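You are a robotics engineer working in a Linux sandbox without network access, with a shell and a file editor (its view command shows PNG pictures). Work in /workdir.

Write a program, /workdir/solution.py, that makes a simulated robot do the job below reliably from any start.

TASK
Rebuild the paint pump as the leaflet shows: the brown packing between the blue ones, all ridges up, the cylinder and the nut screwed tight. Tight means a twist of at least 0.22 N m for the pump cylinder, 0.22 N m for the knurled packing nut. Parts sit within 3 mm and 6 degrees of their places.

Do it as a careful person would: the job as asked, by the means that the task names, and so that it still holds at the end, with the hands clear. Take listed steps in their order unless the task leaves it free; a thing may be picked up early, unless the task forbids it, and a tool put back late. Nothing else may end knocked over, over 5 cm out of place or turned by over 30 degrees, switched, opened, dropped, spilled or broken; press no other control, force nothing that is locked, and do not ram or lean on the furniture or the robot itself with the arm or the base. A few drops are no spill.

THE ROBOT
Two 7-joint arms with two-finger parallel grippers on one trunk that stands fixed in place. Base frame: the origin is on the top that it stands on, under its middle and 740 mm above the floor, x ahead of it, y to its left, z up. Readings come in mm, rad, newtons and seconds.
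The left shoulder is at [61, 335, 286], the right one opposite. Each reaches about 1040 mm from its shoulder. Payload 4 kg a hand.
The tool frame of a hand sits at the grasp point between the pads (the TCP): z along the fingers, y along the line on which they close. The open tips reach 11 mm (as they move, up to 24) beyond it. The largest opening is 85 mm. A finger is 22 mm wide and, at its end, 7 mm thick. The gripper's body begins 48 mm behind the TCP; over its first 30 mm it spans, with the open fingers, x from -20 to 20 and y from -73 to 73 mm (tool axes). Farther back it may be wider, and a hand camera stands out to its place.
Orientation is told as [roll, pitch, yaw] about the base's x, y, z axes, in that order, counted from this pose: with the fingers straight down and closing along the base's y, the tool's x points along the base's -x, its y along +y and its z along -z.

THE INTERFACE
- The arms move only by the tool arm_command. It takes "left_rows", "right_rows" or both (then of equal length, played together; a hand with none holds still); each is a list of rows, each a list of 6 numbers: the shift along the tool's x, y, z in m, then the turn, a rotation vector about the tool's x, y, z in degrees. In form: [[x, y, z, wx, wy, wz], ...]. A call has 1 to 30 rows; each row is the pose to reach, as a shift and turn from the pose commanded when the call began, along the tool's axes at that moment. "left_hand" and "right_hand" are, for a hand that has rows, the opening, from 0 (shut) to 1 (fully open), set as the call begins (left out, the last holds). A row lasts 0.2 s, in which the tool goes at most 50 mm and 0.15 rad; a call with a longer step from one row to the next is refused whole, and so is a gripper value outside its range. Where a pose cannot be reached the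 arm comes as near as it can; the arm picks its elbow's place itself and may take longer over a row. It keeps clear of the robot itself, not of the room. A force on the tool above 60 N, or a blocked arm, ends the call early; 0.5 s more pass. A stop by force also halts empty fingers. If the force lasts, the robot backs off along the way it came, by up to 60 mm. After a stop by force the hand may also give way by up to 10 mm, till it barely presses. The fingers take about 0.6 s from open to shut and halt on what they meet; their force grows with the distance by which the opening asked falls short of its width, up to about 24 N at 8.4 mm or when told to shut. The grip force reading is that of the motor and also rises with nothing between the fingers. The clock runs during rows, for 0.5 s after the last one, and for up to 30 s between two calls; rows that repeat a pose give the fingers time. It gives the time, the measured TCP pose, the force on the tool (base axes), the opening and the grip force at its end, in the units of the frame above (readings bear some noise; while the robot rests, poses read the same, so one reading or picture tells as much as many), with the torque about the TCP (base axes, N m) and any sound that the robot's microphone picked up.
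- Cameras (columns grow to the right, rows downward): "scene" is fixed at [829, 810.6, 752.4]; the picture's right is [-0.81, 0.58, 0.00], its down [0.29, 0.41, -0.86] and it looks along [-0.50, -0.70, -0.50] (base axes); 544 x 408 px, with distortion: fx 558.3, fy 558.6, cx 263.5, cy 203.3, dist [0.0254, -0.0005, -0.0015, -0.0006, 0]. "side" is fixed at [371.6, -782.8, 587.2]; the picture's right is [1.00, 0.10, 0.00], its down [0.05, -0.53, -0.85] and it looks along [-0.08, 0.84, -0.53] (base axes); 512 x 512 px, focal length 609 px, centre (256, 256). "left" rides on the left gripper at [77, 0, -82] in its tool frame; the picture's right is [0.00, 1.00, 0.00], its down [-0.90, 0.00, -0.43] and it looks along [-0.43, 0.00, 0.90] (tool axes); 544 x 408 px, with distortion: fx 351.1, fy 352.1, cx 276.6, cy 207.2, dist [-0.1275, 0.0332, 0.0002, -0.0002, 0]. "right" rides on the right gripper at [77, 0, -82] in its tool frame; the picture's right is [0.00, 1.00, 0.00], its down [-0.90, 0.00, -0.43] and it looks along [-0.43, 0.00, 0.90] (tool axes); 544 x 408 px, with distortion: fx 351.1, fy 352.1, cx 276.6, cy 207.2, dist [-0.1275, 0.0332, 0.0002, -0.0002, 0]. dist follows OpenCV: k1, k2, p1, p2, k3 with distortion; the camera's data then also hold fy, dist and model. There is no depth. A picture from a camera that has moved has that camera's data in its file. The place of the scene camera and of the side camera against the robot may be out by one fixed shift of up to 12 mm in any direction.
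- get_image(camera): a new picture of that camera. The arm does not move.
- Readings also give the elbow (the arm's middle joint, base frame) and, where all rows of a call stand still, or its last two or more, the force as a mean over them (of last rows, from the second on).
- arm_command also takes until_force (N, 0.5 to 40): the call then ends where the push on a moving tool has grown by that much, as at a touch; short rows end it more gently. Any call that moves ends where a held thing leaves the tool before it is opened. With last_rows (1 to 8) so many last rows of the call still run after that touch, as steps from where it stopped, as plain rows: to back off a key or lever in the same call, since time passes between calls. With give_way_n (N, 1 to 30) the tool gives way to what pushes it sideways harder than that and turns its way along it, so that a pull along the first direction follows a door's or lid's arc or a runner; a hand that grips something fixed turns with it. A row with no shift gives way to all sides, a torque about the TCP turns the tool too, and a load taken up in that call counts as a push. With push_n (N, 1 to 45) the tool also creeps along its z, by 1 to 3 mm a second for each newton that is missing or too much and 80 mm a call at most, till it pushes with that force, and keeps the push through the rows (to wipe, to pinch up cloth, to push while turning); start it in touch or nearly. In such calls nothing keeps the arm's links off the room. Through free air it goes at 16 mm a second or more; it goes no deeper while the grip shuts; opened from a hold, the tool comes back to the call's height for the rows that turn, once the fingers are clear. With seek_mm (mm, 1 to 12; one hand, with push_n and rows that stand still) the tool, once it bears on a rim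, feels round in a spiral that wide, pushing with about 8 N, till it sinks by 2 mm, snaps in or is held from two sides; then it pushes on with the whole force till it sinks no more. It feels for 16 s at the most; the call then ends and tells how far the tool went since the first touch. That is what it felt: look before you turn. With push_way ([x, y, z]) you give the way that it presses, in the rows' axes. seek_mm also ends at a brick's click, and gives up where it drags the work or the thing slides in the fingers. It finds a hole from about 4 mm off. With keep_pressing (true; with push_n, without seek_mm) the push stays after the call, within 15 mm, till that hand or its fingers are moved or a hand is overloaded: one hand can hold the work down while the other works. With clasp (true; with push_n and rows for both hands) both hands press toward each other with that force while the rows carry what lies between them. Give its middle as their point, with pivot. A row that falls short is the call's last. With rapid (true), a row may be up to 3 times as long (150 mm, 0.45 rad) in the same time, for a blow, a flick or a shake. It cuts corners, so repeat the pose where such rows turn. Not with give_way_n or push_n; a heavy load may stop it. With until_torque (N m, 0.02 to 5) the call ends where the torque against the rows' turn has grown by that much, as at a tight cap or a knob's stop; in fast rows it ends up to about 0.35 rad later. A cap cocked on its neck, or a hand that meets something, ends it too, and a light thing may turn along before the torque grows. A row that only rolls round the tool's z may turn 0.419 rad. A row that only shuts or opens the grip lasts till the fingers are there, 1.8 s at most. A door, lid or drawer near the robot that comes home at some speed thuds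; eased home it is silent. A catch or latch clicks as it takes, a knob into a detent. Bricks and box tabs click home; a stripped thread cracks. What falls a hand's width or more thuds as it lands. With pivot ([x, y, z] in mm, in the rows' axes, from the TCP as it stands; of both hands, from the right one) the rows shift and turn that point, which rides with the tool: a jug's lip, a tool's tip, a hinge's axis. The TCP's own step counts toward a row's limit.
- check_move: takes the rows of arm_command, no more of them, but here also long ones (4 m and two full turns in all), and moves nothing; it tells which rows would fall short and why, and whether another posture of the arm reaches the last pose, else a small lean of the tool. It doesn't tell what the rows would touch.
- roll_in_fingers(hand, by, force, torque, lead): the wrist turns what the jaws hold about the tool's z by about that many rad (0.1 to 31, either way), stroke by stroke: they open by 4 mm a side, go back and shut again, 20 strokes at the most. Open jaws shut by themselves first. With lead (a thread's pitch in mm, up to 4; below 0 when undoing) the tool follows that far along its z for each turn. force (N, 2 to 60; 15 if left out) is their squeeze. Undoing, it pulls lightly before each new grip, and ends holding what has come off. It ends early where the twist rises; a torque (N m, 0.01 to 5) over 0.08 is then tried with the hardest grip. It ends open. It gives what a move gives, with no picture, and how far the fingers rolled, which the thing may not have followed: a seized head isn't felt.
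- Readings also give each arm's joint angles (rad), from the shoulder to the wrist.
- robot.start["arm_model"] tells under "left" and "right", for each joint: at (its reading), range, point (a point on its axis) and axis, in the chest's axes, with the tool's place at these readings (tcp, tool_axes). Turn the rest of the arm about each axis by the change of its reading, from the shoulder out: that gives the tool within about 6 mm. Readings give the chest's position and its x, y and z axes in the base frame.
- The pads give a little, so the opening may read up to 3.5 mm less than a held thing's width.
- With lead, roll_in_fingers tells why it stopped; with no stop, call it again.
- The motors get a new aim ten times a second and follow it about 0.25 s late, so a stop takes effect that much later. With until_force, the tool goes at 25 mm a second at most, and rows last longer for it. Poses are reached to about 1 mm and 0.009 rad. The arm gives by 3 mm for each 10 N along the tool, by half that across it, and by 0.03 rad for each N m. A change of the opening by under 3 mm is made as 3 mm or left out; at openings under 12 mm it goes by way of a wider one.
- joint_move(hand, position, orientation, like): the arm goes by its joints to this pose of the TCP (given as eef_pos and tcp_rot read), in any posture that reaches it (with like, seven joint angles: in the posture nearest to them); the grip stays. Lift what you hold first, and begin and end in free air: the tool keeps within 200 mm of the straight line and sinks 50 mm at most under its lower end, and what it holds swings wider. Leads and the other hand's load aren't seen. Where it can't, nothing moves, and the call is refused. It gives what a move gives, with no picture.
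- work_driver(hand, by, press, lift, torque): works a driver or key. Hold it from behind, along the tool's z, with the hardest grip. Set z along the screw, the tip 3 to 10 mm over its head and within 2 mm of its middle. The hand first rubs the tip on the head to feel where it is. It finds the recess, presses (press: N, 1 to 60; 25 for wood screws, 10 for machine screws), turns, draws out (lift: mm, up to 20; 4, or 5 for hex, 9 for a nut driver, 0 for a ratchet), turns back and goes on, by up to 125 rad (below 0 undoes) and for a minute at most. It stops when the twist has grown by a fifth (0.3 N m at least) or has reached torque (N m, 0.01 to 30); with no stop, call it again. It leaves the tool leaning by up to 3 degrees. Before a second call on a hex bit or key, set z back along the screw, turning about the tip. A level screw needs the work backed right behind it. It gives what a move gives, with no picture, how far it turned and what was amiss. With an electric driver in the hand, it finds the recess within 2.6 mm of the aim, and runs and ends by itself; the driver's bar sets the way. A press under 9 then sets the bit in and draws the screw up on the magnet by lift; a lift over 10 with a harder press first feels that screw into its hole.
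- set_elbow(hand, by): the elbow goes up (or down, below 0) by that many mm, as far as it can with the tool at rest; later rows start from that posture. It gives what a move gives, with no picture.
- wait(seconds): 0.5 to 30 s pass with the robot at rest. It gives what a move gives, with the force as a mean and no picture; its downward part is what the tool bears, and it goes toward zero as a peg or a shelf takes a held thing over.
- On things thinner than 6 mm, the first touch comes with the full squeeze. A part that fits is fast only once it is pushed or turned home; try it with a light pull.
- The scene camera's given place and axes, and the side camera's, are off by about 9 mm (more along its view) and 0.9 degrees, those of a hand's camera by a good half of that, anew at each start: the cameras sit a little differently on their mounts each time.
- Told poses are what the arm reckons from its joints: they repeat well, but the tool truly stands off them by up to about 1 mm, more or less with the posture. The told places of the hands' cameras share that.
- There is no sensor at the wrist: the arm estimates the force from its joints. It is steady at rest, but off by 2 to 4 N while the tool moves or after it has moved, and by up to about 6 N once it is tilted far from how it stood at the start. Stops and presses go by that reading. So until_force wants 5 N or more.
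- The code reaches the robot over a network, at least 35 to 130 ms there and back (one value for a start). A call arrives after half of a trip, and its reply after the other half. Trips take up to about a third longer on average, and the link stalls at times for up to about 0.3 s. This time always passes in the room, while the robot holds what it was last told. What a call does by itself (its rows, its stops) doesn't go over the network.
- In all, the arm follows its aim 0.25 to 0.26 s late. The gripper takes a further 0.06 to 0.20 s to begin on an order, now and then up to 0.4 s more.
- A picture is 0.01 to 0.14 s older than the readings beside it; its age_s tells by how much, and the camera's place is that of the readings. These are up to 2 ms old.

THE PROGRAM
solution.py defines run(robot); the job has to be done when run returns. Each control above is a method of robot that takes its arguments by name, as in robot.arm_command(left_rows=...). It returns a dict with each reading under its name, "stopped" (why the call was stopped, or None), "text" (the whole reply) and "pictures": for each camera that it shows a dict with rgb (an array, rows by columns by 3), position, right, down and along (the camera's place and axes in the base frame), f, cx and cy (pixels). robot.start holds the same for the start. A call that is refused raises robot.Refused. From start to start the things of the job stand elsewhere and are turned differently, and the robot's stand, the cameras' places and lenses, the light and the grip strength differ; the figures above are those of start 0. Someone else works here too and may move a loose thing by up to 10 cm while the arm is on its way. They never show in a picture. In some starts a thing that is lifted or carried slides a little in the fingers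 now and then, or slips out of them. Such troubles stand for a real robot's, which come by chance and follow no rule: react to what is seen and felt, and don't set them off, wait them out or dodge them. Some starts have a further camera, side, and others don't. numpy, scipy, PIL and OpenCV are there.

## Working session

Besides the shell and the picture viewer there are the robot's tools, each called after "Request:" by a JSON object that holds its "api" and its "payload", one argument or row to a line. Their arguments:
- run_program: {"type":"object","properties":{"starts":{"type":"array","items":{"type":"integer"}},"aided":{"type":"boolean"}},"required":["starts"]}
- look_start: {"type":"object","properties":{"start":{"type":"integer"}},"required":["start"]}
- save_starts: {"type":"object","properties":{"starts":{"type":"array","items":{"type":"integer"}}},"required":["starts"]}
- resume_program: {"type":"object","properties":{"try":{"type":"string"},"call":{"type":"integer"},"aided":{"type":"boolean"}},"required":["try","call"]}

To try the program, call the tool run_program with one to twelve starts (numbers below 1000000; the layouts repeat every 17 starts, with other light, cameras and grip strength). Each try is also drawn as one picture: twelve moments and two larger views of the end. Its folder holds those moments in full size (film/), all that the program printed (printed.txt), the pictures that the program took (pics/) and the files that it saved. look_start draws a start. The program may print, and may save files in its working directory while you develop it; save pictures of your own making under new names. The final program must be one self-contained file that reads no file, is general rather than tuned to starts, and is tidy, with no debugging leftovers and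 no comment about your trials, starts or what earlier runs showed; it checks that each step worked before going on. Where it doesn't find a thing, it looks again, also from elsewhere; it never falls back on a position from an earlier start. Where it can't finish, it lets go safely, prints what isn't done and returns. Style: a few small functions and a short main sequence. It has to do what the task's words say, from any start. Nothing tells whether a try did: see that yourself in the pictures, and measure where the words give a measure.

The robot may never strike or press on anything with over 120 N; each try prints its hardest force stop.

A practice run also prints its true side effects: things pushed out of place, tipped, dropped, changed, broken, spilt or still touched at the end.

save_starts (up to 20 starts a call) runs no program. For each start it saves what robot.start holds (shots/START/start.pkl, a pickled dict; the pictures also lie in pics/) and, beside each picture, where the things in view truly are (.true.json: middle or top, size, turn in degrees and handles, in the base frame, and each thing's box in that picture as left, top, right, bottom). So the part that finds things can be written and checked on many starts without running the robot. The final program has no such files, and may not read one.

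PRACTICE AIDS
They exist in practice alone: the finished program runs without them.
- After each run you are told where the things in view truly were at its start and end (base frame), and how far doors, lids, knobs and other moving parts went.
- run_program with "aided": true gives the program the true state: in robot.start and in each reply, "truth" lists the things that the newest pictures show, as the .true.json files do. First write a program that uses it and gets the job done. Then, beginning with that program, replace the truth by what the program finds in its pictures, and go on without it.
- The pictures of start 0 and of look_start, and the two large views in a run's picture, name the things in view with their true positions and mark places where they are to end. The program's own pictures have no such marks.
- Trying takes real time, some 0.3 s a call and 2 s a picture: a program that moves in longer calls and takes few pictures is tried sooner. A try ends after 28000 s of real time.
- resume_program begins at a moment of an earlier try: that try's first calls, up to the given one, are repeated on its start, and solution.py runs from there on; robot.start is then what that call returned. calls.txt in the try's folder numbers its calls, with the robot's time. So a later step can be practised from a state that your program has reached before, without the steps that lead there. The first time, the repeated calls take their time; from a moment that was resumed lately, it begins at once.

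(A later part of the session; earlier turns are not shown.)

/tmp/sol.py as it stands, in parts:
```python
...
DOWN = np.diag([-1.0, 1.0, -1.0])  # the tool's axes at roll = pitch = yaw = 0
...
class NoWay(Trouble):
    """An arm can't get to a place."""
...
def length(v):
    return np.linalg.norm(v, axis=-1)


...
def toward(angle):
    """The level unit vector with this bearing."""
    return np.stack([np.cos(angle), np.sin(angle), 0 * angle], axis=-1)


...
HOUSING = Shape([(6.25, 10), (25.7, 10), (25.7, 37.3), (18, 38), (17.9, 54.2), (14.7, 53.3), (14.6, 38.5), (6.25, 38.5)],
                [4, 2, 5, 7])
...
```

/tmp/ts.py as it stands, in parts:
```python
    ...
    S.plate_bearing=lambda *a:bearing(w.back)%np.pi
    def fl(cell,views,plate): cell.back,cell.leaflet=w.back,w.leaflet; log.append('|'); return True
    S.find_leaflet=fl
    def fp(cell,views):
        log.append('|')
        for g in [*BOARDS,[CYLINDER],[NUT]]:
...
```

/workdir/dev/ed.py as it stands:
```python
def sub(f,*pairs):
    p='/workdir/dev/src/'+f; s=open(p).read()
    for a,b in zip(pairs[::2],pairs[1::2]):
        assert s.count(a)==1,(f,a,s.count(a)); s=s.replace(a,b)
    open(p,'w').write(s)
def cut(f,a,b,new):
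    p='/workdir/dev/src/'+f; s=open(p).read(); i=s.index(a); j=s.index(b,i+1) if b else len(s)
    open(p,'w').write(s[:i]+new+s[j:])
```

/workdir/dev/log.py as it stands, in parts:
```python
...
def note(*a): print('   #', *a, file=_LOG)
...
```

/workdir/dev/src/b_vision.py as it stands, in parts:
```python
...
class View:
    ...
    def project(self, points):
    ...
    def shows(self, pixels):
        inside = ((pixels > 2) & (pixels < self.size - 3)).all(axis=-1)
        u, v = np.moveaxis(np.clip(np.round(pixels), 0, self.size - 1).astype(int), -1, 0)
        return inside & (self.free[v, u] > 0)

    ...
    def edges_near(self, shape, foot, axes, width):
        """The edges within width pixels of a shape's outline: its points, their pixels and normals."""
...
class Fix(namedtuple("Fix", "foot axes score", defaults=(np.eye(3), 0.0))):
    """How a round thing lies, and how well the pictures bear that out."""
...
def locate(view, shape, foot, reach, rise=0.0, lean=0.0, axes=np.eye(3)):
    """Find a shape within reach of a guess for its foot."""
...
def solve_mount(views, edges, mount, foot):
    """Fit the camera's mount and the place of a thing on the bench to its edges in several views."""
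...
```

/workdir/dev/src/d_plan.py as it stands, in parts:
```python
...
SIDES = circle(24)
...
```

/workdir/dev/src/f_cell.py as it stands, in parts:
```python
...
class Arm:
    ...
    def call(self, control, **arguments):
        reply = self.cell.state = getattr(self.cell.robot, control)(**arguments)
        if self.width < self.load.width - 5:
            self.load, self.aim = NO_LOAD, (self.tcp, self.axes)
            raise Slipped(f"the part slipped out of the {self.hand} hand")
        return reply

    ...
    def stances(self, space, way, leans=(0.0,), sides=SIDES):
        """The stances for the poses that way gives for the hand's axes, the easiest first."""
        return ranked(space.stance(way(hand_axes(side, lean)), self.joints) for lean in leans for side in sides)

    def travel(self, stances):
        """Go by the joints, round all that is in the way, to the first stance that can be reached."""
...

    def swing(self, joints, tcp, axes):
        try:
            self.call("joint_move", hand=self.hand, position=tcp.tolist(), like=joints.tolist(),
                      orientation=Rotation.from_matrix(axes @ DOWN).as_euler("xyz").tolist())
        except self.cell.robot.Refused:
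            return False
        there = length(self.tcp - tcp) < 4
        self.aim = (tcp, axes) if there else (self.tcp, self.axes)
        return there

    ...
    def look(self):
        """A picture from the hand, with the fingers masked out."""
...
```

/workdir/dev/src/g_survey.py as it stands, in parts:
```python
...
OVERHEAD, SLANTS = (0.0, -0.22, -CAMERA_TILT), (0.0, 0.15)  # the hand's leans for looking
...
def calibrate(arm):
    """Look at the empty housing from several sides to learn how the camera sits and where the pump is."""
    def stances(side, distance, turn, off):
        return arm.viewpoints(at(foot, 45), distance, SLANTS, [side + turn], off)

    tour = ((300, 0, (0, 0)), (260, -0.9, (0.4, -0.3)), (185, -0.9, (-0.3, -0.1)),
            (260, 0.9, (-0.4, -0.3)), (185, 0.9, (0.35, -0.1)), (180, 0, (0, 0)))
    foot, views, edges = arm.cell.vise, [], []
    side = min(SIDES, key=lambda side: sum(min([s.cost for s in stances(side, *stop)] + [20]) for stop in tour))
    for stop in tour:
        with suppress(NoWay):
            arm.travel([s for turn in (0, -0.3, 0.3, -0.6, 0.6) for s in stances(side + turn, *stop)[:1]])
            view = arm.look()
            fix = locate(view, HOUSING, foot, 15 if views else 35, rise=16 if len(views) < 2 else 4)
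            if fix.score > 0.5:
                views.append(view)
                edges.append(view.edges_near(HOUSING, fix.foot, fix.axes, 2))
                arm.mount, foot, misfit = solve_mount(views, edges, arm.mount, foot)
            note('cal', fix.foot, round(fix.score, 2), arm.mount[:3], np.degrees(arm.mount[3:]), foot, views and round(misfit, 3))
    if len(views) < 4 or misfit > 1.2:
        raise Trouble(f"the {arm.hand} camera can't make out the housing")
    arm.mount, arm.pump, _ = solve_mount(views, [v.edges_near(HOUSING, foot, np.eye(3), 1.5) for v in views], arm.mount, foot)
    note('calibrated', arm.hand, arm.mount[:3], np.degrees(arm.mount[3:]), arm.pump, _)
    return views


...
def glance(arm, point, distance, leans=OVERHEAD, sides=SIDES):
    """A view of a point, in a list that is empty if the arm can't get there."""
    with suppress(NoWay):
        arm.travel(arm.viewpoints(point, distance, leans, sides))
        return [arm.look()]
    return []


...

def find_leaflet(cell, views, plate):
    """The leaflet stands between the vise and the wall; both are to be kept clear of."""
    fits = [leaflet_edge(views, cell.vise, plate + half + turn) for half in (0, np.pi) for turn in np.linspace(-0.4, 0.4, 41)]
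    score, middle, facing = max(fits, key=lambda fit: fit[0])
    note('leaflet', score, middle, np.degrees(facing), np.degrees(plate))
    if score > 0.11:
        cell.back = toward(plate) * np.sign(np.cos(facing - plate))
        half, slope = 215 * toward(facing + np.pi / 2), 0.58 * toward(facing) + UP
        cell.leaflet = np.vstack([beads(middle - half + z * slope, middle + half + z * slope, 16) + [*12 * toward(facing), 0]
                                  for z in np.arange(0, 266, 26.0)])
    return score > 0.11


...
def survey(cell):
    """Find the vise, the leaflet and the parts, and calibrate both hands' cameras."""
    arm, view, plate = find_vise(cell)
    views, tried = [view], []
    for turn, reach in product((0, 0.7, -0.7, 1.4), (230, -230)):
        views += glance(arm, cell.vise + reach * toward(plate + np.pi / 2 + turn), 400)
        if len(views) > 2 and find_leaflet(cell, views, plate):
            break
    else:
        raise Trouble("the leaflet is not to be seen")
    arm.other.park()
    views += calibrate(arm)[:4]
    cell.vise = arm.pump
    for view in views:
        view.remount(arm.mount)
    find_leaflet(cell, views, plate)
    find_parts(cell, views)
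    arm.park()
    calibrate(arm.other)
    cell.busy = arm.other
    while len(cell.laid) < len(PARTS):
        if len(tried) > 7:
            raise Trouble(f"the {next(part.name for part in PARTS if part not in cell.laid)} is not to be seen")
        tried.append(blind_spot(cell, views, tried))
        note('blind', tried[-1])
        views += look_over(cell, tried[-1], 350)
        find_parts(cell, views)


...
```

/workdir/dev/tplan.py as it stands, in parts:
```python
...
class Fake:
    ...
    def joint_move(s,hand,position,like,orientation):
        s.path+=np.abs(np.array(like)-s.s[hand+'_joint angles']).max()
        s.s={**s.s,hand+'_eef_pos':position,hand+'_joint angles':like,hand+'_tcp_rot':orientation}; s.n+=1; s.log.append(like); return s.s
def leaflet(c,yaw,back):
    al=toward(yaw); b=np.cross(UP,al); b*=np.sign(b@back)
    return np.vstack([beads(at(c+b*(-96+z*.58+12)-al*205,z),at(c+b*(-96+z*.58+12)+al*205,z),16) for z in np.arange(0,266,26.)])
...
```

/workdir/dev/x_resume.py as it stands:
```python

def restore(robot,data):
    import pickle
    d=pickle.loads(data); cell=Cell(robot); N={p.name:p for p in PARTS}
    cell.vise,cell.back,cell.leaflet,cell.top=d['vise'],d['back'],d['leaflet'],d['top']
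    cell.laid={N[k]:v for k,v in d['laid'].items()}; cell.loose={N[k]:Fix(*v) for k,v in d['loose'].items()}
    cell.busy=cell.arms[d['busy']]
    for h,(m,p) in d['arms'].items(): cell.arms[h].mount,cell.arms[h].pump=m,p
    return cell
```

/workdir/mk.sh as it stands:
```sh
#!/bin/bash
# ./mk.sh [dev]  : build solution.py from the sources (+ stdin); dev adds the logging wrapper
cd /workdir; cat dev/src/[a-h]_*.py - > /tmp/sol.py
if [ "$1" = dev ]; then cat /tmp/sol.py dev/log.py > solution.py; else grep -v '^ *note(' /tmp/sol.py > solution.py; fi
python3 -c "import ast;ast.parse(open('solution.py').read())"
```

```bash
cd /workdir; python3 - <<'E'
import sys; sys.path.insert(0,'dev')
from ed import *
cut('g_survey.py','''    tour = ((300''','''    if len(views) < 4''','''    tour = [(300, 0, (0, 0)), (260, -0.9, (0.4, -0.3)), (185, -0.9, (-0.3, -0.1)),
            (260, 0.9, (-0.4, -0.3)), (185, 0.9, (0.35, -0.1)), (180, 0, (0, 0))]
    foot, views, edges = arm.cell.vise, [], []
    side = min(SIDES, key=lambda side: sum(min([s.cost for s in stances(side, *stop)] + [20]) for stop in tour))
    for distance, turn, off in islice(tour, 12):
        fix = Fix(foot, score=0)
        with suppress(NoWay):
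            arm.travel([s for more in (0, -0.3, 0.3, -0.6, 0.6) for s in stances(side, distance, turn + more, off)[:1]])
            view = arm.look()
            fix = locate(view, HOUSING, foot, 15 if views else 35, rise=16 if len(views) < 2 else 4)
        if fix.score > 0.5:
            views.append(view)
            edges.append(view.edges_near(HOUSING, fix.foot, fix.axes, 2))
            arm.mount, foot, misfit = solve_mount(views, edges, arm.mount, foot)
        else:
            tour.append((distance / 2 + 90, 0.7 * turn, off))
        note('cal', fix.foot, round(fix.score, 2), arm.mount[:3], np.degrees(arm.mount[3:]), foot, views and round(misfit, 3))
''')
sub('g_survey.py','''def find_leaflet(cell''','''def views_about(arm, plate):
    """Views of the bench to either side of the vise, then outward from over it."""
    for reach in (230, -230):
        yield from glance(arm, arm.cell.vise + reach * toward(plate + np.pi / 2), 400)
    for turn, half in product((0, 0.6, -0.6), (0, np.pi)):
        way = plate + half + turn
        yield from glance(arm, arm.cell.vise + 200 * toward(way), 400, SLANTS, way + np.pi + np.linspace(-0.6, 0.6, 7))


def find_leaflet(cell''','''    for turn, reach in product((0, 0.7, -0.7, 1.4), (230, -230)):
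        views += glance(arm, cell.vise + reach * toward(plate + np.pi / 2 + turn), 400)
''','''    for view in views_about(arm, plate):
        views.append(view)
''')
sub('f_cell.py','''    def swing(self, joints, tcp, axes):
        try:
            self.call("joint_move", hand=self.hand, position=tcp.tolist(), like=joints.tolist(),
                      orientation=Rotation.from_matrix(axes @ DOWN).as_euler("xyz").tolist())
        except self.cell.robot.Refused:
            return False
        there = length(self.tcp - tcp) < 4
        self.aim = (tcp, axes) if there else (self.tcp, self.axes)
''','''    def swing(self, joints, tcp, axes, retreat=True):
        """Go to a posture; tells whether the arm got there. Where it meets something, it goes back and gives up."""
        origin = self.joints, self.tcp, self.axes
        try:
            reply = self.call("joint_move", hand=self.hand, position=tcp.tolist(), like=joints.tolist(),
                              orientation=Rotation.from_matrix(axes @ DOWN).as_euler("xyz").tolist())
        except self.cell.robot.Refused:
            return False
        there = not reply["stopped"] and length(self.tcp - tcp) < 4
        self.aim = (tcp, axes) if there else (self.tcp, self.axes)
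        if reply["stopped"] and retreat:
            self.swing(*origin, retreat=False)
            raise NoWay(f"the {self.hand} arm meets something")
''')
E
grep -n "Fix" dev/src/b_vision.py | head -3; sed -i "s/s.n+=1; s.log.append(like); return s.s/s.n+=1; s.log.append(like); s.s['stopped']=None; return s.s/" dev/tplan.py
python3 - <<'E'
for f in ('/tmp/ts.py','/workdir/dev/tsurvey.py'):
    s=open(f).read()
    s=s.replace("    def fl(cell,views,plate): cell.back,cell.leaflet=w.back,w.leaflet; log.append('|'); return True",
"""    def fl(cell,views,plate):
        e=w.leaflet[w.leaflet[:,2]<1,:3]; cov=np.any([v.shows(v.project(e)) for v in views],axis=0).mean(); log.append(f'|{cov:.1f}|')
        if cov>.55: cell.back,cell.leaflet=w.back,w.leaflet
        return cov>.55""")
    open(f,'w').write(s)
E
./mk.sh </dev/null
(timeout 560 python3 dev/tsurvey.py 8 10 15 16 1011 1013 1018 0 1 2 6 12 > /tmp/o0 2>&1 &) ; timeout 560 python3 dev/tsurvey.py 1006 1078 13 14 1015 1023 1046 3 4 5 7 9 11 > /tmp/o1 2>&1; sleep 15; cat /tmp/o0 /tmp/o1 | cut -c1-200
```

```text
183:class Fix(namedtuple("Fix", "foot axes score", defaults=(np.eye(3), 0.0))):
204:    return Fix(*pose(x), np.mean([v.match(shape, pose(x)[0], 0, pose(x)[1])[0] for v in views]))
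8 8 lll|0.7|llllll|0.9||rrrrrrrrr| ok moves 25 7s {'left': [1, 1, 1], 'right': [-1, 1, 1]}
10 10 rrr|1.0|rrrrrr|1.0||llllll ok moves 21 6s {'left': [1, 1, 1], 'right': [1, 1, 1]}
15 15 lll|0.8|llllll|0.9||rrrrrrrrr| ok moves 26 8s {'left': [1, 1, 1], 'right': [-1, 1, 1]}
16 16 rrr|1.0|rrrrrr|1.0||llllll ok moves 19 5s {'left': [1, 1, 1], 'right': [1, 1, 1]}
1011 8 rrr|1.0|rrrrrr|1.0||llllll ok moves 20 6s {'left': [1, 1, 1], 'right': [1, 1, 1]}
1013 10 lll|0.4|l|1.0|llllll|1.0||rrrrrrrrr| ok moves 26 7s {'left': [1, 1, 1], 'right': [-1, 1, 1]}
1018 15 rrr|1.0|rrrrrr|1.0||llllll ok moves 19 6s {'left': [1, 1, 1], 'right': [1, 1, 1]}
0 0 rrr|1.0|rrrrrr|1.0||lllllllll|lrrr| ok moves 29 8s {'left': [1, 1, 1], 'right': [-1, 1, 1]}
1 1 rrr|1.0|rrrrrr|1.0||llllll ok moves 18 5s {'left': [-1, 1, 1], 'right': [1, 1, 1]}
2 2 rrr|1.0|rrrrrr|1.0||llllll ok moves 21 7s {'left': [1, 1, 1], 'right': [1, 1, 1]}
6 6 rrr|0.9|rrrrrr|1.0||llllll ok moves 23 9s {'left': [1, 1, 1], 'right': [1, 1, 1]}
12 12 lll|1.0|llllll|1.0||rrrrrr ok moves 17 4s {'left': [1, 1, 1], 'right': [1, 1, 1]}
1006 3 rrr|1.0|rrrrrr|1.0||llllll ok moves 20 5s {'left': [-1, 1, 1], 'right': [1, 1, 1]}
1078 7 rrr|0.9|rrrrrr|0.9||llllll ok moves 20 5s {'left': [-1, 1, 1], 'right': [1, 1, 1]}
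13 13 rrr|0.8|rrrrrr|1.0||llllll ok moves 23 15s {'left': [1, 1, 1], 'right': [1, 1, 1]}
14 14 lll|1.0|llllll|1.0||rrrrrr ok moves 20 5s {'left': [1, 1, 1], 'right': [1, 1, 1]}
1015 12 lll|1.0|llllll|1.0||rrrrrr ok moves 17 4s {'left': [1, 1, 1], 'right': [1, 1, 1]}
1023 3 rrr|1.0|rrrrrr|1.0||llllllrrr| ok moves 23 9s {'left': [-1, 1, -1], 'right': [1, 1, 1]}
1046 9 rrr|0.8|rrrrrr|1.0||llllll ok moves 18 5s {'left': [-1, 1, -1], 'right': [1, 1, 1]}
3 3 rrr|1.0|rrrrrr|1.0||llllll ok moves 19 5s {'left': [-1, 1, 1], 'right': [1, 1, 1]}
4 4 rrr|1.0|rrrrrr|1.0||llllll ok moves 18 4s {'left': [-1, 1, 1], 'right': [1, 1, 1]}
5 5 rrr|0.8|rrrrrr|0.8||llllll ok moves 19 6s {'left': [-1, 1, -1], 'right': [1, 1, 1]}
7 7 rrr|0.9|rrrrrr|1.0||llllll ok moves 18 5s {'left': [-1, 1, 1], 'right': [1, 1, 1]}
9 9 rrr|0.9|rrrrrr|1.0||llllll ok moves 18 4s {'left': [-1, 1, 1], 'right': [1, 1, 1]}
11 11 rrr|0.8|rrrrrr|0.9||llllll ok moves 18 4s {'left': [-1, 1, 1], 'right': [1, 1, 1]}
```

```bash
cd /workdir; ./mk.sh dev </dev/null; cp -r dev/src dev/old/src_041
```

```text
(no output)
```

Request:
{"api": "run_program", "payload": {
  "starts": [1006,1078,60,63,1023,1013,69,70,71,72,73,74]
}}

```text
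start 1006: the program ran to its end; ended at 690 s after 323 calls; force stops 0; side effects: none; picture: runs/041_start1006/film.png
truly, at the start (base frame, mm): valve seat middle [135.0, -234.0, 22.0], turned -39.0 degrees; valve ball middle [80.0, -190.0, 26.0], turned -39.0 degrees; ball guide middle [26.0, -146.0, 21.0], turned -39.0 degrees; black seal middle [158.0, -166.0, 21.0], turned -39.0 degrees; piston rod middle [89.0, -108.0, 70.0], turned -39.0 degrees; green gland middle [412.0, -603.0, 22.0], turned -38.0 degrees; blue packing middle [352.0, -468.0, 21.0], turned -38.0 degrees; brown packing middle [361.0, -563.0, 21.0], turned -38.0 degrees; blue packing middle [404.0, -508.0, 21.0], turned -38.0 degrees; brass gland middle [455.0, -548.0, 23.0], turned -38.0 degrees; pump cylinder middle [313.0, -151.0, 52.0], turned -28.0 degrees; knurled packing nut middle [518.0, -347.0, 13.0], turned -62.0 degrees; packing board middle [382.0, -536.0, 11.0], turned -38.0 degrees; leaflet middle [427.0, -31.0, 133.0], turned -50.0 degrees
truly, at the end (base frame, mm): valve seat middle [294.0, -315.0, 41.0], turned -18.0 degrees; valve ball middle [294.0, -315.0, 49.0], turned -9.0 degrees; ball guide middle [294.0, -315.0, 56.0], turned -159.0 degrees; black seal middle [293.0, -315.0, 40.0], turned -38.0 degrees; piston rod middle [294.0, -315.0, 133.0], turned -99.0 degrees; green gland middle [293.0, -314.0, 127.0], turned 20.0 degrees; blue packing middle [293.0, -314.0, 132.0], turned -19.0 degrees; brown packing middle [294.0, -315.0, 136.0], turned -16.0 degrees; blue packing middle [293.0, -315.0, 140.0], turned -39.0 degrees; brass gland middle [294.0, -314.0, 146.0], turned -42.0 degrees; pump cylinder middle [294.0, -315.0, 94.0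], turned -71.0 degrees; knurled packing nut middle [294.0, -315.0, 150.0], turned -87.0 degrees; leaflet middle [427.0, -31.0, 133.0], turned -50.0 degrees
The pump is rebuilt.

start 1078: the program ran to its end; ended at 780 s after 360 calls; force stops 0; side effects: none; picture: runs/041_start1078/film.png
truly, at the start (base frame, mm): valve seat middle [122.0, -222.0, 22.0], turned -49.0 degrees; valve ball middle [76.0, -169.0, 26.0], turned -49.0 degrees; ball guide middle [30.0, -116.0, 21.0], turned -49.0 degrees; black seal middle [156.0, -158.0, 21.0], turned -49.0 degrees; piston rod middle [99.0, -89.0, 70.0], turned -49.0 degrees; green gland middle [337.0, -599.0, 22.0], turned -59.0 degrees; blue packing middle [331.0, -452.0, 21.0], turned -59.0 degrees; brown packing middle [304.0, -543.0, 21.0], turned -59.0 degrees; blue packing middle [364.0, -507.0, 21.0], turned -59.0 degrees; brass gland middle [397.0, -563.0, 23.0], turned -59.0 degrees; pump cylinder middle [336.0, -177.0, 52.0], turned -7.0 degrees; knurled packing nut middle [414.0, -402.0, 13.0], turned -44.0 degrees; packing board middle [334.0, -525.0, 11.0], turned -59.0 degrees; leaflet middle [588.0, -171.0, 133.0], turned -37.0 degrees
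truly, at the end (base frame, mm): valve seat middle [294.0, -315.0, 41.0], turned -36.0 degrees; valve ball middle [294.0, -315.0, 49.0], turned -4.0 degrees; ball guide middle [293.0, -315.0, 56.0], turned 59.0 degrees; black seal middle [293.0, -315.0, 40.0], turned -48.0 degrees; piston rod middle [293.0, -314.0, 133.0], turned -109.0 degrees; green gland middle [293.0, -314.0, 127.0], turned -19.0 degrees; blue packing middle [293.0, -314.0, 132.0], turned -19.0 degrees; brown packing middle [293.0, -315.0, 136.0], turned 5.0 degrees; blue packing middle [293.0, -314.0, 140.0], turned -31.0 degrees; brass gland middle [293.0, -314.0, 146.0], turned -18.0 degrees; pump cylinder middle [293.0, -315.0, 94.0], turned -49.0 degrees; knurled packing nut middle [293.0, -315.0, 150.0], turned -52.0 degrees
Looking again: the ball guide is not where it was.
The pump is rebuilt.

start 60: the program ran to its end; ended at 666 s after 331 calls; force stops 0; side effects: none; picture: runs/041_start60/film.png
truly, at the start (base frame, mm): valve seat middle [191.0, -196.0, 22.0], turned -44.0 degrees; valve ball middle [141.0, -148.0, 26.0], turned -44.0 degrees; ball guide middle [90.0, -100.0, 21.0], turned -44.0 degrees; black seal middle [220.0, -130.0, 21.0], turned -44.0 degrees; piston rod middle [156.0, -66.0, 70.0], turned -44.0 degrees; green gland middle [410.0, -654.0, 22.0], turned -32.0 degrees; blue packing middle [338.0, -525.0, 21.0], turned -32.0 degrees; brown packing middle [355.0, -619.0, 21.0], turned -32.0 degrees; blue packing middle [393.0, -560.0, 21.0], turned -32.0 degrees; brass gland middle [447.0, -595.0, 23.0], turned -32.0 degrees; pump cylinder middle [357.0, -169.0, 52.0], turned -38.0 degrees; knurled packing nut middle [452.0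, -429.0, 13.0], turned -18.0 degrees; packing board middle [374.0, -589.0, 11.0], turned -32.0 degrees
truly, at the end (base frame, mm): valve ball middle [293.0, -314.0, 49.0], turned -43.0 degrees; ball guide middle [293.0, -315.0, 56.0], turned -44.0 degrees; black seal middle [294.0, -314.0, 40.0], turned -58.0 degrees; piston rod middle [294.0, -315.0, 133.0], turned -104.0 degrees; green gland middle [294.0, -315.0, 127.0], turned 15.0 degrees; blue packing middle [293.0, -315.0, 132.0], turned -16.0 degrees; brown packing middle [293.0, -315.0, 136.0], turned -18.0 degrees; blue packing middle [294.0, -315.0, 140.0], turned -19.0 degrees; brass gland middle [294.0, -315.0, 146.0], turned -19.0 degrees; pump cylinder middle [294.0, -315.0, 94.0], turned -81.0 degrees; knurled packing nut middle [294.0, -315.0, 150.0], turned -44.0 degrees; packing board middle [374.0, -589.0, 11.0], turned -32.0 degrees; valve parts board middle [165.0, -123.0, 15.0], turned -44.0 degrees
The pump is rebuilt.

start 63: the program ran to its end; ended at 743 s after 352 calls; force stops 0; side effects: none; picture: runs/041_start63/film.png
truly, at the start (base frame, mm): valve seat middle [232.0, -202.0, 22.0], turned 92.0 degrees; valve ball middle [235.0, -272.0, 26.0], turned 92.0 degrees; ball guide middle [237.0, -342.0, 21.0], turned 92.0 degrees; black seal middle [165.0, -229.0, 21.0], turned 92.0 degrees; piston rod middle [166.0, -319.0, 70.0], turned 92.0 degrees; green gland middle [235.0, 213.0, 22.0], turned 117.0 degrees; blue packing middle [231.0, 66.0, 21.0], turned 117.0 degrees; brown packing middle [264.0, 155.0, 21.0], turned 117.0 degrees; blue packing middle [202.0, 124.0, 21.0], turned 117.0 degrees; brass gland middle [172.0, 182.0, 23.0],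 turned 117.0 degrees; pump cylinder middle [-2.0, -120.0, 52.0], turned 97.0 degrees; knurled packing nut middle [62.0, 95.0, 13.0], turned 116.0 degrees; packing board middle [233.0, 139.0, 11.0], turned 117.0 degrees
truly, at the end (base frame, mm): valve seat middle [115.0, -20.0, 41.0], turned -136.0 degrees; valve ball middle [115.0, -20.0, 49.0], turned 152.0 degrees; ball guide middle [115.0, -20.0, 56.0], turned 62.0 degrees; black seal middle [115.0, -20.0, 40.0], turned 122.0 degrees; piston rod middle [115.0, -19.0, 133.0], turned 62.0 degrees; green gland middle [115.0, -19.0, 127.0], turned 146.0 degrees; blue packing middle [116.0, -20.0, 132.0], turned 145.0 degrees; brown packing middle [115.0, -20.0, 136.0], turned 127.0 degrees; blue packing middle [115.0, -20.0, 140.0], turned 145.0 degrees; brass gland middle [115.0, -20.0, 146.0], turned 118.0 degrees; pump cylinder middle [115.0, -20.0, 94.0], turned 115.0 degrees; knurled packing nut middle [115.0, -20.0, 150.0], turned 81.0 degrees; valve parts board middle [200.0, -273.0, 15.0], turned 92.0 degrees
Looking again: the part slipped out of the right hand.
The pump is rebuilt.

start 1023: the program ran to its end; ended at 712 s after 334 calls; force stops 0; side effects: none; picture: runs/041_start1023/film.png
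truly, at the start (base frame, mm): valve seat middle [135.0, -234.0, 22.0], turned -39.0 degrees; valve ball middle [80.0, -190.0, 26.0], turned -39.0 degrees; ball guide middle [26.0, -146.0, 21.0], turned -39.0 degrees; black seal middle [158.0, -166.0, 21.0], turned -39.0 degrees; piston rod middle [89.0, -108.0, 70.0], turned -39.0 degrees; green gland middle [412.0, -603.0, 22.0], turned -38.0 degrees; blue packing middle [352.0, -468.0, 21.0], turned -38.0 degrees; brown packing middle [361.0, -563.0, 21.0], turned -38.0 degrees; blue packing middle [404.0, -508.0, 21.0], turned -38.0 degrees; brass gland middle [455.0, -548.0, 23.0], turned -38.0 degrees; pump cylinder middle [313.0, -151.0, 52.0], turned -28.0 degrees; knurled packing nut middle [518.0, -347.0, 13.0], turned -62.0 degrees; leaflet middle [427.0, -31.0, 133.0], turned -50.0 degrees; packing board middle [382.0, -536.0, 11.0], turned -38.0 degrees
truly, at the end (base frame, mm): valve seat middle [293.0, -315.0, 41.0], turned -40.0 degrees; valve ball middle [293.0, -315.0, 49.0], turned 8.0 degrees; ball guide middle [293.0, -315.0, 56.0], turned -159.0 degrees; black seal middle [293.0, -314.0, 40.0], turned -39.0 degrees; piston rod middle [293.0, -315.0, 133.0], turned -99.0 degrees; green gland middle [293.0, -315.0, 127.0], turned 20.0 degrees; blue packing middle [293.0, -315.0, 132.0], turned -38.0 degrees; brown packing middle [294.0, -315.0, 136.0], turned -19.0 degrees; blue packing middle [293.0, -315.0, 140.0], turned -40.0 degrees; brass gland middle [293.0, -315.0, 146.0], turned -44.0 degrees; pump cylinder middle [293.0, -315.0, 94.0], turned -69.0 degrees; knurled packing nut middle [293.0, -315.0, 150.0], turned -83.0 degrees; leaflet middle [427.0, -31.0, 133.0], turned -50.0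 degrees; valve parts board middle [102.0, -163.0, 15.0], turned -39.0 degrees
The pump is rebuilt.

start 1013: the program ran to its end; ended at 750 s after 340 calls; force stops 0; side effects: none; picture: runs/041_start1013/film.png
truly, at the start (base frame, mm): valve seat middle [236.0, -225.0, 22.0], turned 100.0 degrees; valve ball middle [248.0, -294.0, 26.0], turned 100.0 degrees; ball guide middle [261.0, -363.0, 21.0], turned 100.0 degrees; black seal middle [173.0, -262.0, 21.0], turned 100.0 degrees; piston rod middle [187.0, -351.0, 70.0], turned 100.0 degrees; green gland middle [233.0, 189.0, 22.0], turned 91.0 degrees; blue packing middle [166.0, 57.0, 21.0], turned 91.0 degrees; brown packing middle [234.0, 124.0, 21.0], turned 91.0 degrees; blue packing middle [164.0, 122.0, 21.0], turned 91.0 degrees; brass gland middle [163.0, 187.0, 23.0], turned 91.0 degrees; pump cylinder middle [-10.0, -188.0, 52.0], turned 115.0 degrees; knurled packing nut middle [84.0, 42.0, 13.0], turned 94.0 degrees; valve parts board middle [214.0, -300.0, 15.0], turned 100.0 degrees
truly, at the end (base frame, mm): valve seat middle [115.0, -70.0, 41.0], turned 148.0 degrees; valve ball middle [115.0, -70.0, 49.0], turned 85.0 degrees; ball guide middle [115.0, -70.0, 56.0], turned 130.0 degrees; black seal middle [115.0, -70.0, 40.0], turned 86.0 degrees; piston rod middle [115.0, -70.0, 133.0], turned 70.0 degrees; green gland middle [115.0, -70.0, 127.0], turned 40.0 degrees; blue packing middle [115.0, -70.0, 132.0], turned 73.0 degrees; brown packing middle [115.0, -70.0, 136.0], turned 60.0 degrees; blue packing middle [115.0, -70.0, 140.0], turned 75.0 degrees; brass gland middle [115.0, -70.0, 146.0], turned 92.0 degrees; pump cylinder middle [115.0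, -70.0, 94.0], turned 118.0 degrees; knurled packing nut middle [115.0, -70.0, 150.0], turned 58.0 degrees
The pump is rebuilt.

start 69: the program ran to its end; ended at 687 s after 324 calls; force stops 0; side effects: none; picture: runs/041_start69/film.png
truly, at the start (base frame, mm): valve seat middle [263.0, -135.0, 22.0], turned 97.0 degrees; valve ball middle [272.0, -205.0, 26.0], turned 97.0 degrees; ball guide middle [280.0, -274.0, 21.0], turned 97.0 degrees; black seal middle [199.0, -168.0, 21.0], turned 97.0 degrees; piston rod middle [208.0, -258.0, 70.0], turned 97.0 degrees; green gland middle [256.0, 266.0, 22.0], turned 95.0 degrees; blue packing middle [197.0, 131.0, 21.0], turned 95.0 degrees; brown packing middle [262.0, 201.0, 21.0], turned 95.0 degrees; blue packing middle [192.0, 195.0, 21.0], turned 95.0 degrees; brass gland middle [186.0, 260.0, 23.0], turned 95.0 degrees; pump cylinder middle [36.0, -210.0, 52.0], turned 58.0 degrees; knurled packing nut middle [8.0, 90.0, 13.0], turned 88.0 degrees; valve parts board middle [237.0, -209.0, 15.0], turned 97.0 degrees; packing board middle [227.0, 198.0, 11.0], turned 95.0 degrees
truly, at the end (base frame, mm): valve seat middle [115.0, -20.0, 41.0], turned 100.0 degrees; valve ball middle [115.0, -20.0, 49.0], turned 141.0 degrees; ball guide middle [115.0, -20.0, 56.0], turned 68.0 degrees; black seal middle [115.0, -21.0, 40.0], turned -142.0 degrees; piston rod middle [115.0, -20.0, 133.0], turned 94.0 degrees; green gland middle [115.0, -21.0, 127.0], turned 114.0 degrees; blue packing middle [115.0, -20.0, 132.0], turned 96.0 degrees; brown packing middle [115.0, -20.0, 136.0], turned 113.0 degrees; blue packing middle [116.0, -20.0, 140.0], turned 93.0 degrees; brass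 gland middle [116.0, -20.0, 146.0], turned 93.0 degrees; pump cylinder middle [115.0, -20.0, 94.0], turned -120.0 degrees; knurled packing nut middle [115.0, -20.0, 150.0], turned 34.0 degrees
The pump is rebuilt.

start 70: the program ran to its end; ended at 705 s after 333 calls; force stops 0; side effects: none; picture: runs/041_start70/film.png
truly, at the start (base frame, mm): valve seat middle [288.0, -166.0, 22.0], turned 83.0 degrees; valve ball middle [280.0, -235.0, 26.0], turned 83.0 degrees; ball guide middle [271.0, -305.0, 21.0], turned 83.0 degrees; black seal middle [218.0, -182.0, 21.0], turned 83.0 degrees; piston rod middle [205.0, -271.0, 70.0], turned 83.0 degrees; green gland middle [244.0, 249.0, 22.0], turned 97.0 degrees; blue packing middle [190.0, 111.0, 21.0], turned 97.0 degrees; brown packing middle [252.0, 184.0, 21.0], turned 97.0 degrees; blue packing middle [182.0, 176.0, 21.0], turned 97.0 degrees; brass gland middle [175.0, 241.0, 23.0], turned 97.0 degrees; pump cylinder middle [4.0, -193.0, 52.0], turned 55.0 degrees; knurled packing nut middle [50.0, 88.0, 13.0], turned 81.0 degrees; valve parts board middle [245.0, -231.0, 15.0], turned 83.0 degrees; packing board middle [217.0, 180.0, 11.0], turned 97.0 degrees
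truly, at the end (base frame, mm): valve seat middle [115.0, -70.0, 41.0], turned 151.0 degrees; valve ball middle [115.0, -70.0, 49.0], turned 66.0 degrees; ball guide middle [115.0, -70.0, 56.0], turned 53.0 degrees; black seal middle [115.0, -70.0, 40.0], turned 143.0 degrees; piston rod middle [115.0, -70.0, 133.0], turned 83.0 degrees; green gland middle [115.0, -70.0, 127.0], turned 115.0 degrees; blue packing middle [115.0, -70.0, 132.0], turned 111.0 degrees; brown packing middle [115.0, -70.0, 136.0], turned 108.0 degrees; blue packing middle [114.0, -70.0, 140.0], turned 94.0 degrees; brass gland middle [115.0, -70.0, 146.0], turned 100.0 degrees; pump cylinder middle [115.0, -70.0, 94.0], turned 61.0 degrees; knurled packing nut middle [115.0, -70.0, 150.0], turned 45.0 degrees
The pump is rebuilt.

start 71: the program ran to its end; ended at 680 s after 327 calls; force stops 0; side effects: none; picture: runs/041_start71/film.png
truly, at the start (base frame, mm): valve seat middle [135.0, -234.0, 22.0], turned -39.0 degrees; valve ball middle [80.0, -190.0, 26.0], turned -39.0 degrees; ball guide middle [26.0, -146.0, 21.0], turned -39.0 degrees; black seal middle [158.0, -166.0, 21.0], turned -39.0 degrees; piston rod middle [89.0, -108.0, 70.0], turned -39.0 degrees; green gland middle [412.0, -603.0, 22.0], turned -38.0 degrees; blue packing middle [352.0, -468.0, 21.0], turned -38.0 degrees; brown packing middle [361.0, -563.0, 21.0], turned -38.0 degrees; blue packing middle [404.0, -508.0, 21.0], turned -38.0 degrees; brass gland middle [455.0, -548.0, 23.0], turned -38.0 degrees; pump cylinder middle [313.0, -151.0, 52.0], turned -28.0 degrees; knurled packing nut middle [518.0, -347.0, 13.0], turned -62.0 degrees; leaflet middle [427.0, -31.0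, 133.0], turned -50.0 degrees; packing board middle [382.0, -536.0, 11.0], turned -38.0 degrees
truly, at the end (base frame, mm): valve seat middle [294.0, -315.0, 41.0], turned -18.0 degrees; valve ball middle [294.0, -315.0, 49.0], turned -8.0 degrees; ball guide middle [294.0, -315.0, 56.0], turned -159.0 degrees; black seal middle [294.0, -315.0, 40.0], turned -38.0 degrees; piston rod middle [294.0, -314.0, 133.0], turned -101.0 degrees; green gland middle [294.0, -314.0, 127.0], turned 4.0 degrees; blue packing middle [294.0, -314.0, 132.0], turned 4.0 degrees; brown packing middle [294.0, -314.0, 136.0], turned 20.0 degrees; blue packing middle [294.0, -314.0, 140.0], turned -12.0 degrees; brass gland middle [294.0, -315.0, 146.0], turned -13.0 degrees; pump cylinder middle [294.0, -315.0, 94.0], turned -73.0 degrees; knurled packing nut middle [294.0, -315.0, 150.0], turned -92.0 degrees; leaflet middle [427.0, -31.0, 133.0], turned -50.0 degrees
The pump is rebuilt.

start 72: the program ran to its end; ended at 670 s after 331 calls; force stops 0; side effects: none; picture: runs/041_start72/film.png
truly, at the start (base frame, mm): valve seat middle [144.0, -212.0, 22.0], turned -40.0 degrees; valve ball middle [90.0, -167.0, 26.0], turned -40.0 degrees; ball guide middle [36.0, -123.0, 21.0], turned -40.0 degrees; black seal middle [168.0, -144.0, 21.0], turned -40.0 degrees; piston rod middle [100.0, -85.0, 70.0], turned -40.0 degrees; green gland middle [396.0, -578.0, 22.0], turned -44.0 degrees; blue packing middle [352.0, -437.0, 21.0], turned -44.0 degrees; brown packing middle [349.0, -533.0, 21.0], turned -44.0 degrees; blue packing middle [398.0, -483.0, 21.0], turned -44.0 degrees; brass gland middle [445.0, -528.0, 23.0], turned -44.0 degrees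; pump cylinder middle [269.0, -99.0, 52.0], turned -52.0 degrees; knurled packing nut middle [450.0, -383.0, 13.0], turned -76.0 degrees; packing board middle [374.0, -508.0, 11.0], turned -44.0 degrees; leaflet middle [538.0, -208.0, 133.0], turned -50.0 degrees
truly, at the end (base frame, mm): valve seat middle [293.0, -315.0, 41.0], turned -47.0 degrees; valve ball middle [293.0, -315.0, 49.0], turned -32.0 degrees; ball guide middle [293.0, -314.0, 56.0], turned -10.0 degrees; black seal middle [294.0, -315.0, 40.0], turned -41.0 degrees; piston rod middle [293.0, -314.0, 133.0], turned -101.0 degrees; green gland middle [293.0, -315.0, 127.0], turned -2.0 degrees; blue packing middle [294.0, -315.0, 132.0], turned -45.0 degrees; brown packing middle [293.0, -315.0, 136.0], turned -29.0 degrees; blue packing middle [293.0, -315.0, 140.0], turned -45.0 degrees; brass gland middle [294.0, -315.0, 146.0], turned -45.0 degrees; pump cylinder middle [294.0, -315.0, 94.0], turned -110.0 degrees; knurled packing nut middle [294.0, -315.0, 150.0], turned -108.0 degrees
Looking again: the packing nut is not where it was.
The pump is rebuilt.

start 73: the program ran to its end; ended at 674 s after 319 calls; force stops 0; side effects: none; picture: runs/041_start73/film.png
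truly, at the start (base frame, mm): valve seat middle [144.0, -196.0, 22.0], turned -70.0 degrees; valve ball middle [120.0, -130.0, 26.0], turned -70.0 degrees; ball guide middle [96.0, -65.0, 21.0], turned -70.0 degrees; black seal middle [199.0, -149.0, 21.0], turned -70.0 degrees; piston rod middle [170.0, -64.0, 70.0], turned -70.0 degrees; green gland middle [406.0, -596.0, 22.0], turned -35.0 degrees; blue packing middle [341.0, -463.0, 21.0], turned -35.0 degrees; brown packing middle [353.0, -558.0, 21.0], turned -35.0 degrees; blue packing middle [394.0, -501.0, 21.0], turned -35.0 degrees; brass gland middle [447.0, -539.0, 23.0], turned -35.0 degrees; pump cylinder middle [340.0, -180.0, 52.0], turned -79.0 degrees; knurled packing nut middle [445.0, -286.0, 13.0], turned -16.0 degrees; packing board middle [374.0, -530.0, 11.0], turned -35.0 degrees; leaflet middle [530.0, -81.0, 133.0], turned -32.0 degrees
truly, at the end (base frame, mm): valve seat middle [293.0, -315.0, 41.0], turned -69.0 degrees; valve ball middle [293.0, -315.0, 49.0], turned -74.0 degrees; ball guide middle [294.0, -315.0, 56.0], turned -70.0 degrees; black seal middle [293.0, -315.0, 40.0], turned -84.0 degrees; piston rod middle [294.0, -315.0, 133.0], turned -130.0 degrees; green gland middle [293.0, -315.0, 127.0], turned 8.0 degrees; blue packing middle [294.0, -315.0, 132.0], turned 16.0 degrees; brown packing middle [294.0, -315.0, 136.0], turned 17.0 degrees; blue packing middle [294.0, -315.0, 140.0], turned -8.0 degrees; brass gland middle [294.0, -314.0, 146.0], turned -8.0 degrees; pump cylinder middle [294.0, -315.0, 94.0], turned -121.0 degrees; knurled packing nut middle [294.0, -315.0, 150.0], turned -38.0 degrees; leaflet middle [530.0, -81.0, 133.0], turned -32.0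 degrees; valve parts board middle [153.0, -118.0, 15.0], turned -70.0 degrees
The pump is rebuilt.

start 74: the program ran to its end; ended at 755 s after 340 calls; force stops 0; side effects: none; picture: runs/041_start74/film.png
truly, at the start (base frame, mm): valve seat middle [274.0, -124.0, 22.0], turned 88.0 degrees; valve ball middle [271.0, -194.0, 26.0], turned 88.0 degrees; ball guide middle [268.0, -264.0, 21.0], turned 88.0 degrees; black seal middle [205.0, -146.0, 21.0], turned 88.0 degrees; piston rod middle [200.0, -236.0, 70.0], turned 88.0 degrees; green gland middle [258.0, 327.0, 22.0], turned 78.0 degrees; blue packing middle [162.0, 214.0, 21.0], turned 78.0 degrees; brown packing middle [244.0, 263.0, 21.0], turned 78.0 degrees; blue packing middle [175.0, 278.0, 21.0], turned 78.0 degrees; brass gland middle [189.0, 341.0, 23.0], turned 78.0 degrees; pump cylinder middle [69.0, -188.0, 52.0], turned 105.0 degrees; knurled packing nut middle [6.0, 101.0, 13.0], turned 94.0 degrees; valve parts board middle [236.0, -193.0, 15.0], turned 88.0 degrees
truly, at the end (base frame, mm): valve seat middle [116.0, 30.0, 41.0], turned 122.0 degrees; valve ball middle [116.0, 30.0, 49.0], turned 159.0 degrees; ball guide middle [115.0, 30.0, 56.0], turned 90.0 degrees; black seal middle [115.0, 29.0, 40.0], turned 72.0 degrees; piston rod middle [115.0, 30.0, 133.0], turned 88.0 degrees; green gland middle [115.0, 29.0, 127.0], turned 92.0 degrees; blue packing middle [115.0, 30.0, 132.0], turned 79.0 degrees; brown packing middle [115.0, 29.0, 136.0], turned 90.0 degrees; blue packing middle [115.0, 30.0, 140.0], turned 75.0 degrees; brass gland middle [115.0, 30.0, 146.0], turned 73.0 degrees; pump cylinder middle [115.0, 30.0, 94.0], turned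 62.0 degrees; knurled packing nut middle [115.0, 30.0, 150.0], turned 27.0 degrees
The pump is rebuilt.
```

```bash
cd /workdir; ./mk.sh </dev/null; cp solution.py dev/old/solution_041.py; cat dev/x_drop.py; cat dev/mkres.sh; ls dev; grep -E "# (fit|found|close|wide)|held thing" runs/037_start42/log.txt | sed 's/np.float64//g' | cut -c1-170
```

```text
_RNG=np.random.default_rng()
_DROP={}
_place=place
def place(arm,part):
    if not _DROP.pop(part,0): return _place(arm,part)
    space=arm.space(part.opening,without=[HOUSING])
    goal=arm.stances(space,lambda axes:place_way(part,arm.pump,arm.load,axes),[upright_lean(arm.load)])[0]
    route=[arm.joints]+next(arm.space().routes(arm.joints,goal.joints))
    s=_RNG.uniform(0.05,0.9)*(len(route)-1); k=int(s); q=route[k]+(s-k)*(route[k+1]-route[k])
    for w in route[1:k+1]+[q]: arm.swing(w,*skeleton(arm.hand,w)[2:])
    tcp,axes=arm.aim; step=unit(at(goal.tcp-tcp,0))*_RNG.uniform(0,12)
    note('DROP',part.name,(tcp+axes@arm.load.foot).round(),round(length(step)))
    arm.load=NO_LOAD
    arm.through([(tcp+k*step,axes) for k in (1,2,3)],part.width+_RNG.uniform(3,9))
    raise Slipped('dropped on purpose')
def run(robot):
    cell=Cell(robot); survey(cell); bad=0
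    for p in PARTS: _DROP[p]=_RNG.uniform()<_SHARE
    for part in PARTS:
        try:
            fit(cell,part)
            if part in STROKES: tighten(cell,part)
        except Trouble as e:
            print('!!',part.name,e); note('!!',e); bad+=1; cell.loose.pop(part,0)
            if bad>1 or part in (CYLINDER,ROD): return
_SHARE=0.6
#!/bin/bash
# mkres.sh CELLPKL < code : dev build that can restore a cell
cd /workdir; (cat dev/x_resume.py; python3 -c "print('_DATA='+repr(open('$1','rb').read()))"; cat -) | ./mk.sh dev
cam.py
cases.py
dv.py
ed.py
kin.py
lay.py
lib0.py
log.py
m1.py
m2.py
m3.py
m4.py
m5.py
m6.py
m7.py
meas.py
mkres.sh
old
plan0.py
ridge.py
src
story.py
tblock.py
tfalse.py
tid.py
tplan.py
tr.py
tright.py
tsurvey.py
view.py
x_drop.py
x_resume.py
x_tumble.py
   # fit valve seat after call 35
  43   229  110.7 arm_c l [244.3, -208.3, 69.0] [0.0, -0.0, 0.78] w 0.0 13.7 F [1.4, 0.2, 0.0] q [1.1, 0.9, -0.2, 1.3, 0.2, 1.0, 1.0] stopped in row 5 (left hand): the he
   # close valve seat [ 244. -208.    3.] 0.0 3 [ 244.   -208.67   21.5 ] 0.0 0.91 0.91
   # found valve seat [ 244.   -208.67   21.85] [0. 0. 1.]
   # fit valve ball after call 71
   # fit ball guide after call 88
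   # fit black seal after call 108
   # fit pump cylinder after call 127
 137   542  274.9 arm_c l [-8.1, -188.9, 232.0] [-0.0, -0.0, 1.05] w 0.0 3.0 F [3.5, -0.9, 2.5] q [1.4, 0.6, -0.5, 1.3, 0.3, 1.3, 0.2] heard: thud stopped in row 4 (left 
   # close pump cylinder [  -8. -189.   52.] 0.0 3 [  34.89 -144.38   58.02] 3.14 0.23 0.23
   # wide pump cylinder [  -8. -189.   10.] [([-29.0, -67.0, 21.0], 0.54)] 5
   # close pump cylinder [-29. -67.  21.] 0.54 2 [-29.5  -67.2   20.86] 1.62 0.47 0.47
   # found pump cylinder [-29.5  -67.2   22.66] [-0.67  0.74 -0.05]
   # close pump cylinder [-29. -67.  23.] 0.47 2 [-29.07 -67.1   21.36] 1.63 0.47 0.37
   # wide pump cylinder [   5. -106.   10.] [([-29.0, -67.0, 22.0], 0.56)] 6
   # wide pump cylinder [ 205. -106.   10.] [] 0
   # wide pump cylinder [105.  68.  10.] [] 0
   # wide pump cylinder [-95.  68.  10.] [([-2.0, 7.0, 43.0], 0.39)] 2
   # close pump cylinder [-2.  7. 43.] 0.39 2 [-29.07 -67.1   21.36] 1.63 0.47 0.37
   # wide pump cylinder [-195. -106.   10.] [] 0
   # wide pump cylinder [ -95. -279.   10.] [] 0
   # wide pump cylinder [ 105. -279.   10.] [] 0
   # wide pump cylinder [ 385. -106.   10.] [] 0
   # wide pump cylinder [313. 118.  10.] [] 0
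   # wide pump cylinder [123. 256.  10.] [] 0
   # wide pump cylinder [-112.  256.   10.] [] 0
   # wide pump cylinder [-302.  118.   10.] [] 0
   # wide pump cylinder [-375. -106.   10.] [] 0
   # wide pump cylinder [-302. -329.   10.] [] 0
   # wide pump cylinder [-112. -467.   10.] [] 0
   # wide pump cylinder [ 123. -467.   10.] [] 0
   # wide pump cylinder [ 313. -329.   10.] [] 0
```

```bash
cd /workdir; for f in $(grep -l DROP runs/*/log.txt); do echo -n "${f:5:12} "; grep -E '# (DROP|!!)' $f | sed 's/np.float64//g; s/ *# DROP //; s/\[.*//; s/ *# !!/ ==>/' | awk '{printf "%s, ", ($1=="==>")?$0:$NF}'; echo " t=$(tail -40 $f | grep -E '^ *[0-9]+ +[0-9]+ +[0-9.]+ ' | tail -1 | awk '{print $2, $3}')"; done; grep -B1 "held thing left" runs/03[27]*/log.txt runs/04*/log.txt | sed 's/np.float64//g' | cut -c1-135 | grep -v '^--'
```

```text
031_start0/l seat, seal,  ==> the black seal is not to be found, cylinder,  ==> the pump cylinder is not both down and tight,  t=3753 2137.6
031_start14/ rod, gland, packing, packing, nut,  t=1944 1155.0
031_start3/l seat, cylinder, rod, gland,  ==> the green gland is not to be found, gland,  ==> the brass gland is not to be found,  t=8278 4993.8
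031_start9/l ball,  ==> the valve ball can't be brought into the pump, cylinder, gland, packing, packing, packing, gland,  ==> the packing nut can't be brought into the pump,  t=13538 8360.9
runs/032_start35/log.txt-  36   190  101.6 arm_c l [261.6, -135.5, 44.9] [0.0, 0.0, 3.14] w 40.9 0.1 F [1.0, 1.3, 1.5] q [1.2, 0.8, -0.
runs/032_start35/log.txt:  37   192  103.1 arm_c l [261.6, -135.7, 45.4] [0.0, 0.0, 3.14] w 0.0 28.2 F [0.6, 1.0, 1.0] q [1.2, 0.8, -0.
runs/032_start37/log.txt-  38   189   99.2 arm_c l [131.6, -235.2, 45.9] [0.0, -0.12, -2.88] w 40.9 0.0 F [-0.2, -0.5, -0.2] q [-1.5, -
runs/032_start37/log.txt:  39   193  100.9 arm_c l [132.2, -236.2, 48.6] [0.0, -0.12, -2.88] w 0.0 22.7 F [-2.0, 0.4, -0.6] q [-1.5, -0
runs/037_start42/log.txt-  42   224  108.9 arm_c l [244.5, -208.2, 42.7] [0.0, -0.0, 0.78] w 27.3 19.9 F [0.8, 1.5, 0.6] q [1.1, 0.9, -
runs/037_start42/log.txt:  43   229  110.7 arm_c l [244.3, -208.3, 69.0] [0.0, -0.0, 0.78] w 0.0 13.7 F [1.4, 0.2, 0.0] q [1.1, 0.9, -0
runs/037_start42/log.txt- 136   538  273.4 arm_c l [-7.7, -188.9, 146.5] [0.0, 0.0, 1.04] w 37.7 18.5 F [3.3, -0.5, -6.2] q [1.4, 0.7, 
runs/037_start42/log.txt: 137   542  274.9 arm_c l [-8.1, -188.9, 232.0] [-0.0, -0.0, 1.05] w 0.0 3.0 F [3.5, -0.9, 2.5] q [1.4, 0.6, -
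runs/040_start61/log.txt-   # inhand ball guide [12.2  -0.   37.67] [-0.    0.16 -0.01] [ 1.1 -0.6] 0.8
runs/040_start61/log.txt:  93   480  228.2 joint r [286.3, -285.1, 151.8] [0.0, -0.23, 2.49] w 0.0 16.5 F [-1.3, 0.7, 0.3] q [-0.0, 0.2
runs/040_start63/log.txt- 317  1326  638.1 arm_c r [61.9, 92.2, 67.8] [0.0, -0.12, -1.57] w 49.9 24.7 F [0.4, -1.7, -3.0] q [1.5, 0.7, 
runs/040_start63/log.txt: 318  1328  639.3 arm_c r [61.5, 102.2, 145.1] [-0.0, -0.11, -1.57] w 0.0 20.1 F [-0.2, -0.8, 0.9] q [1.5, 0.5
runs/041_start63/log.txt- 298  1122  598.8 arm_c r [61.5, 92.5, 28.3] [0.0, -0.12, -1.57] w 49.9 24.8 F [-0.3, -0.5, -0.1] q [1.6, 0.7,
runs/041_start63/log.txt: 299  1125  600.7 arm_c r [61.5, 92.8, 67.2] [0.0, -0.12, -1.57] w 16.1 3.2 F [-1.0, -0.3, -0.4] q [1.5, 0.7, 
```

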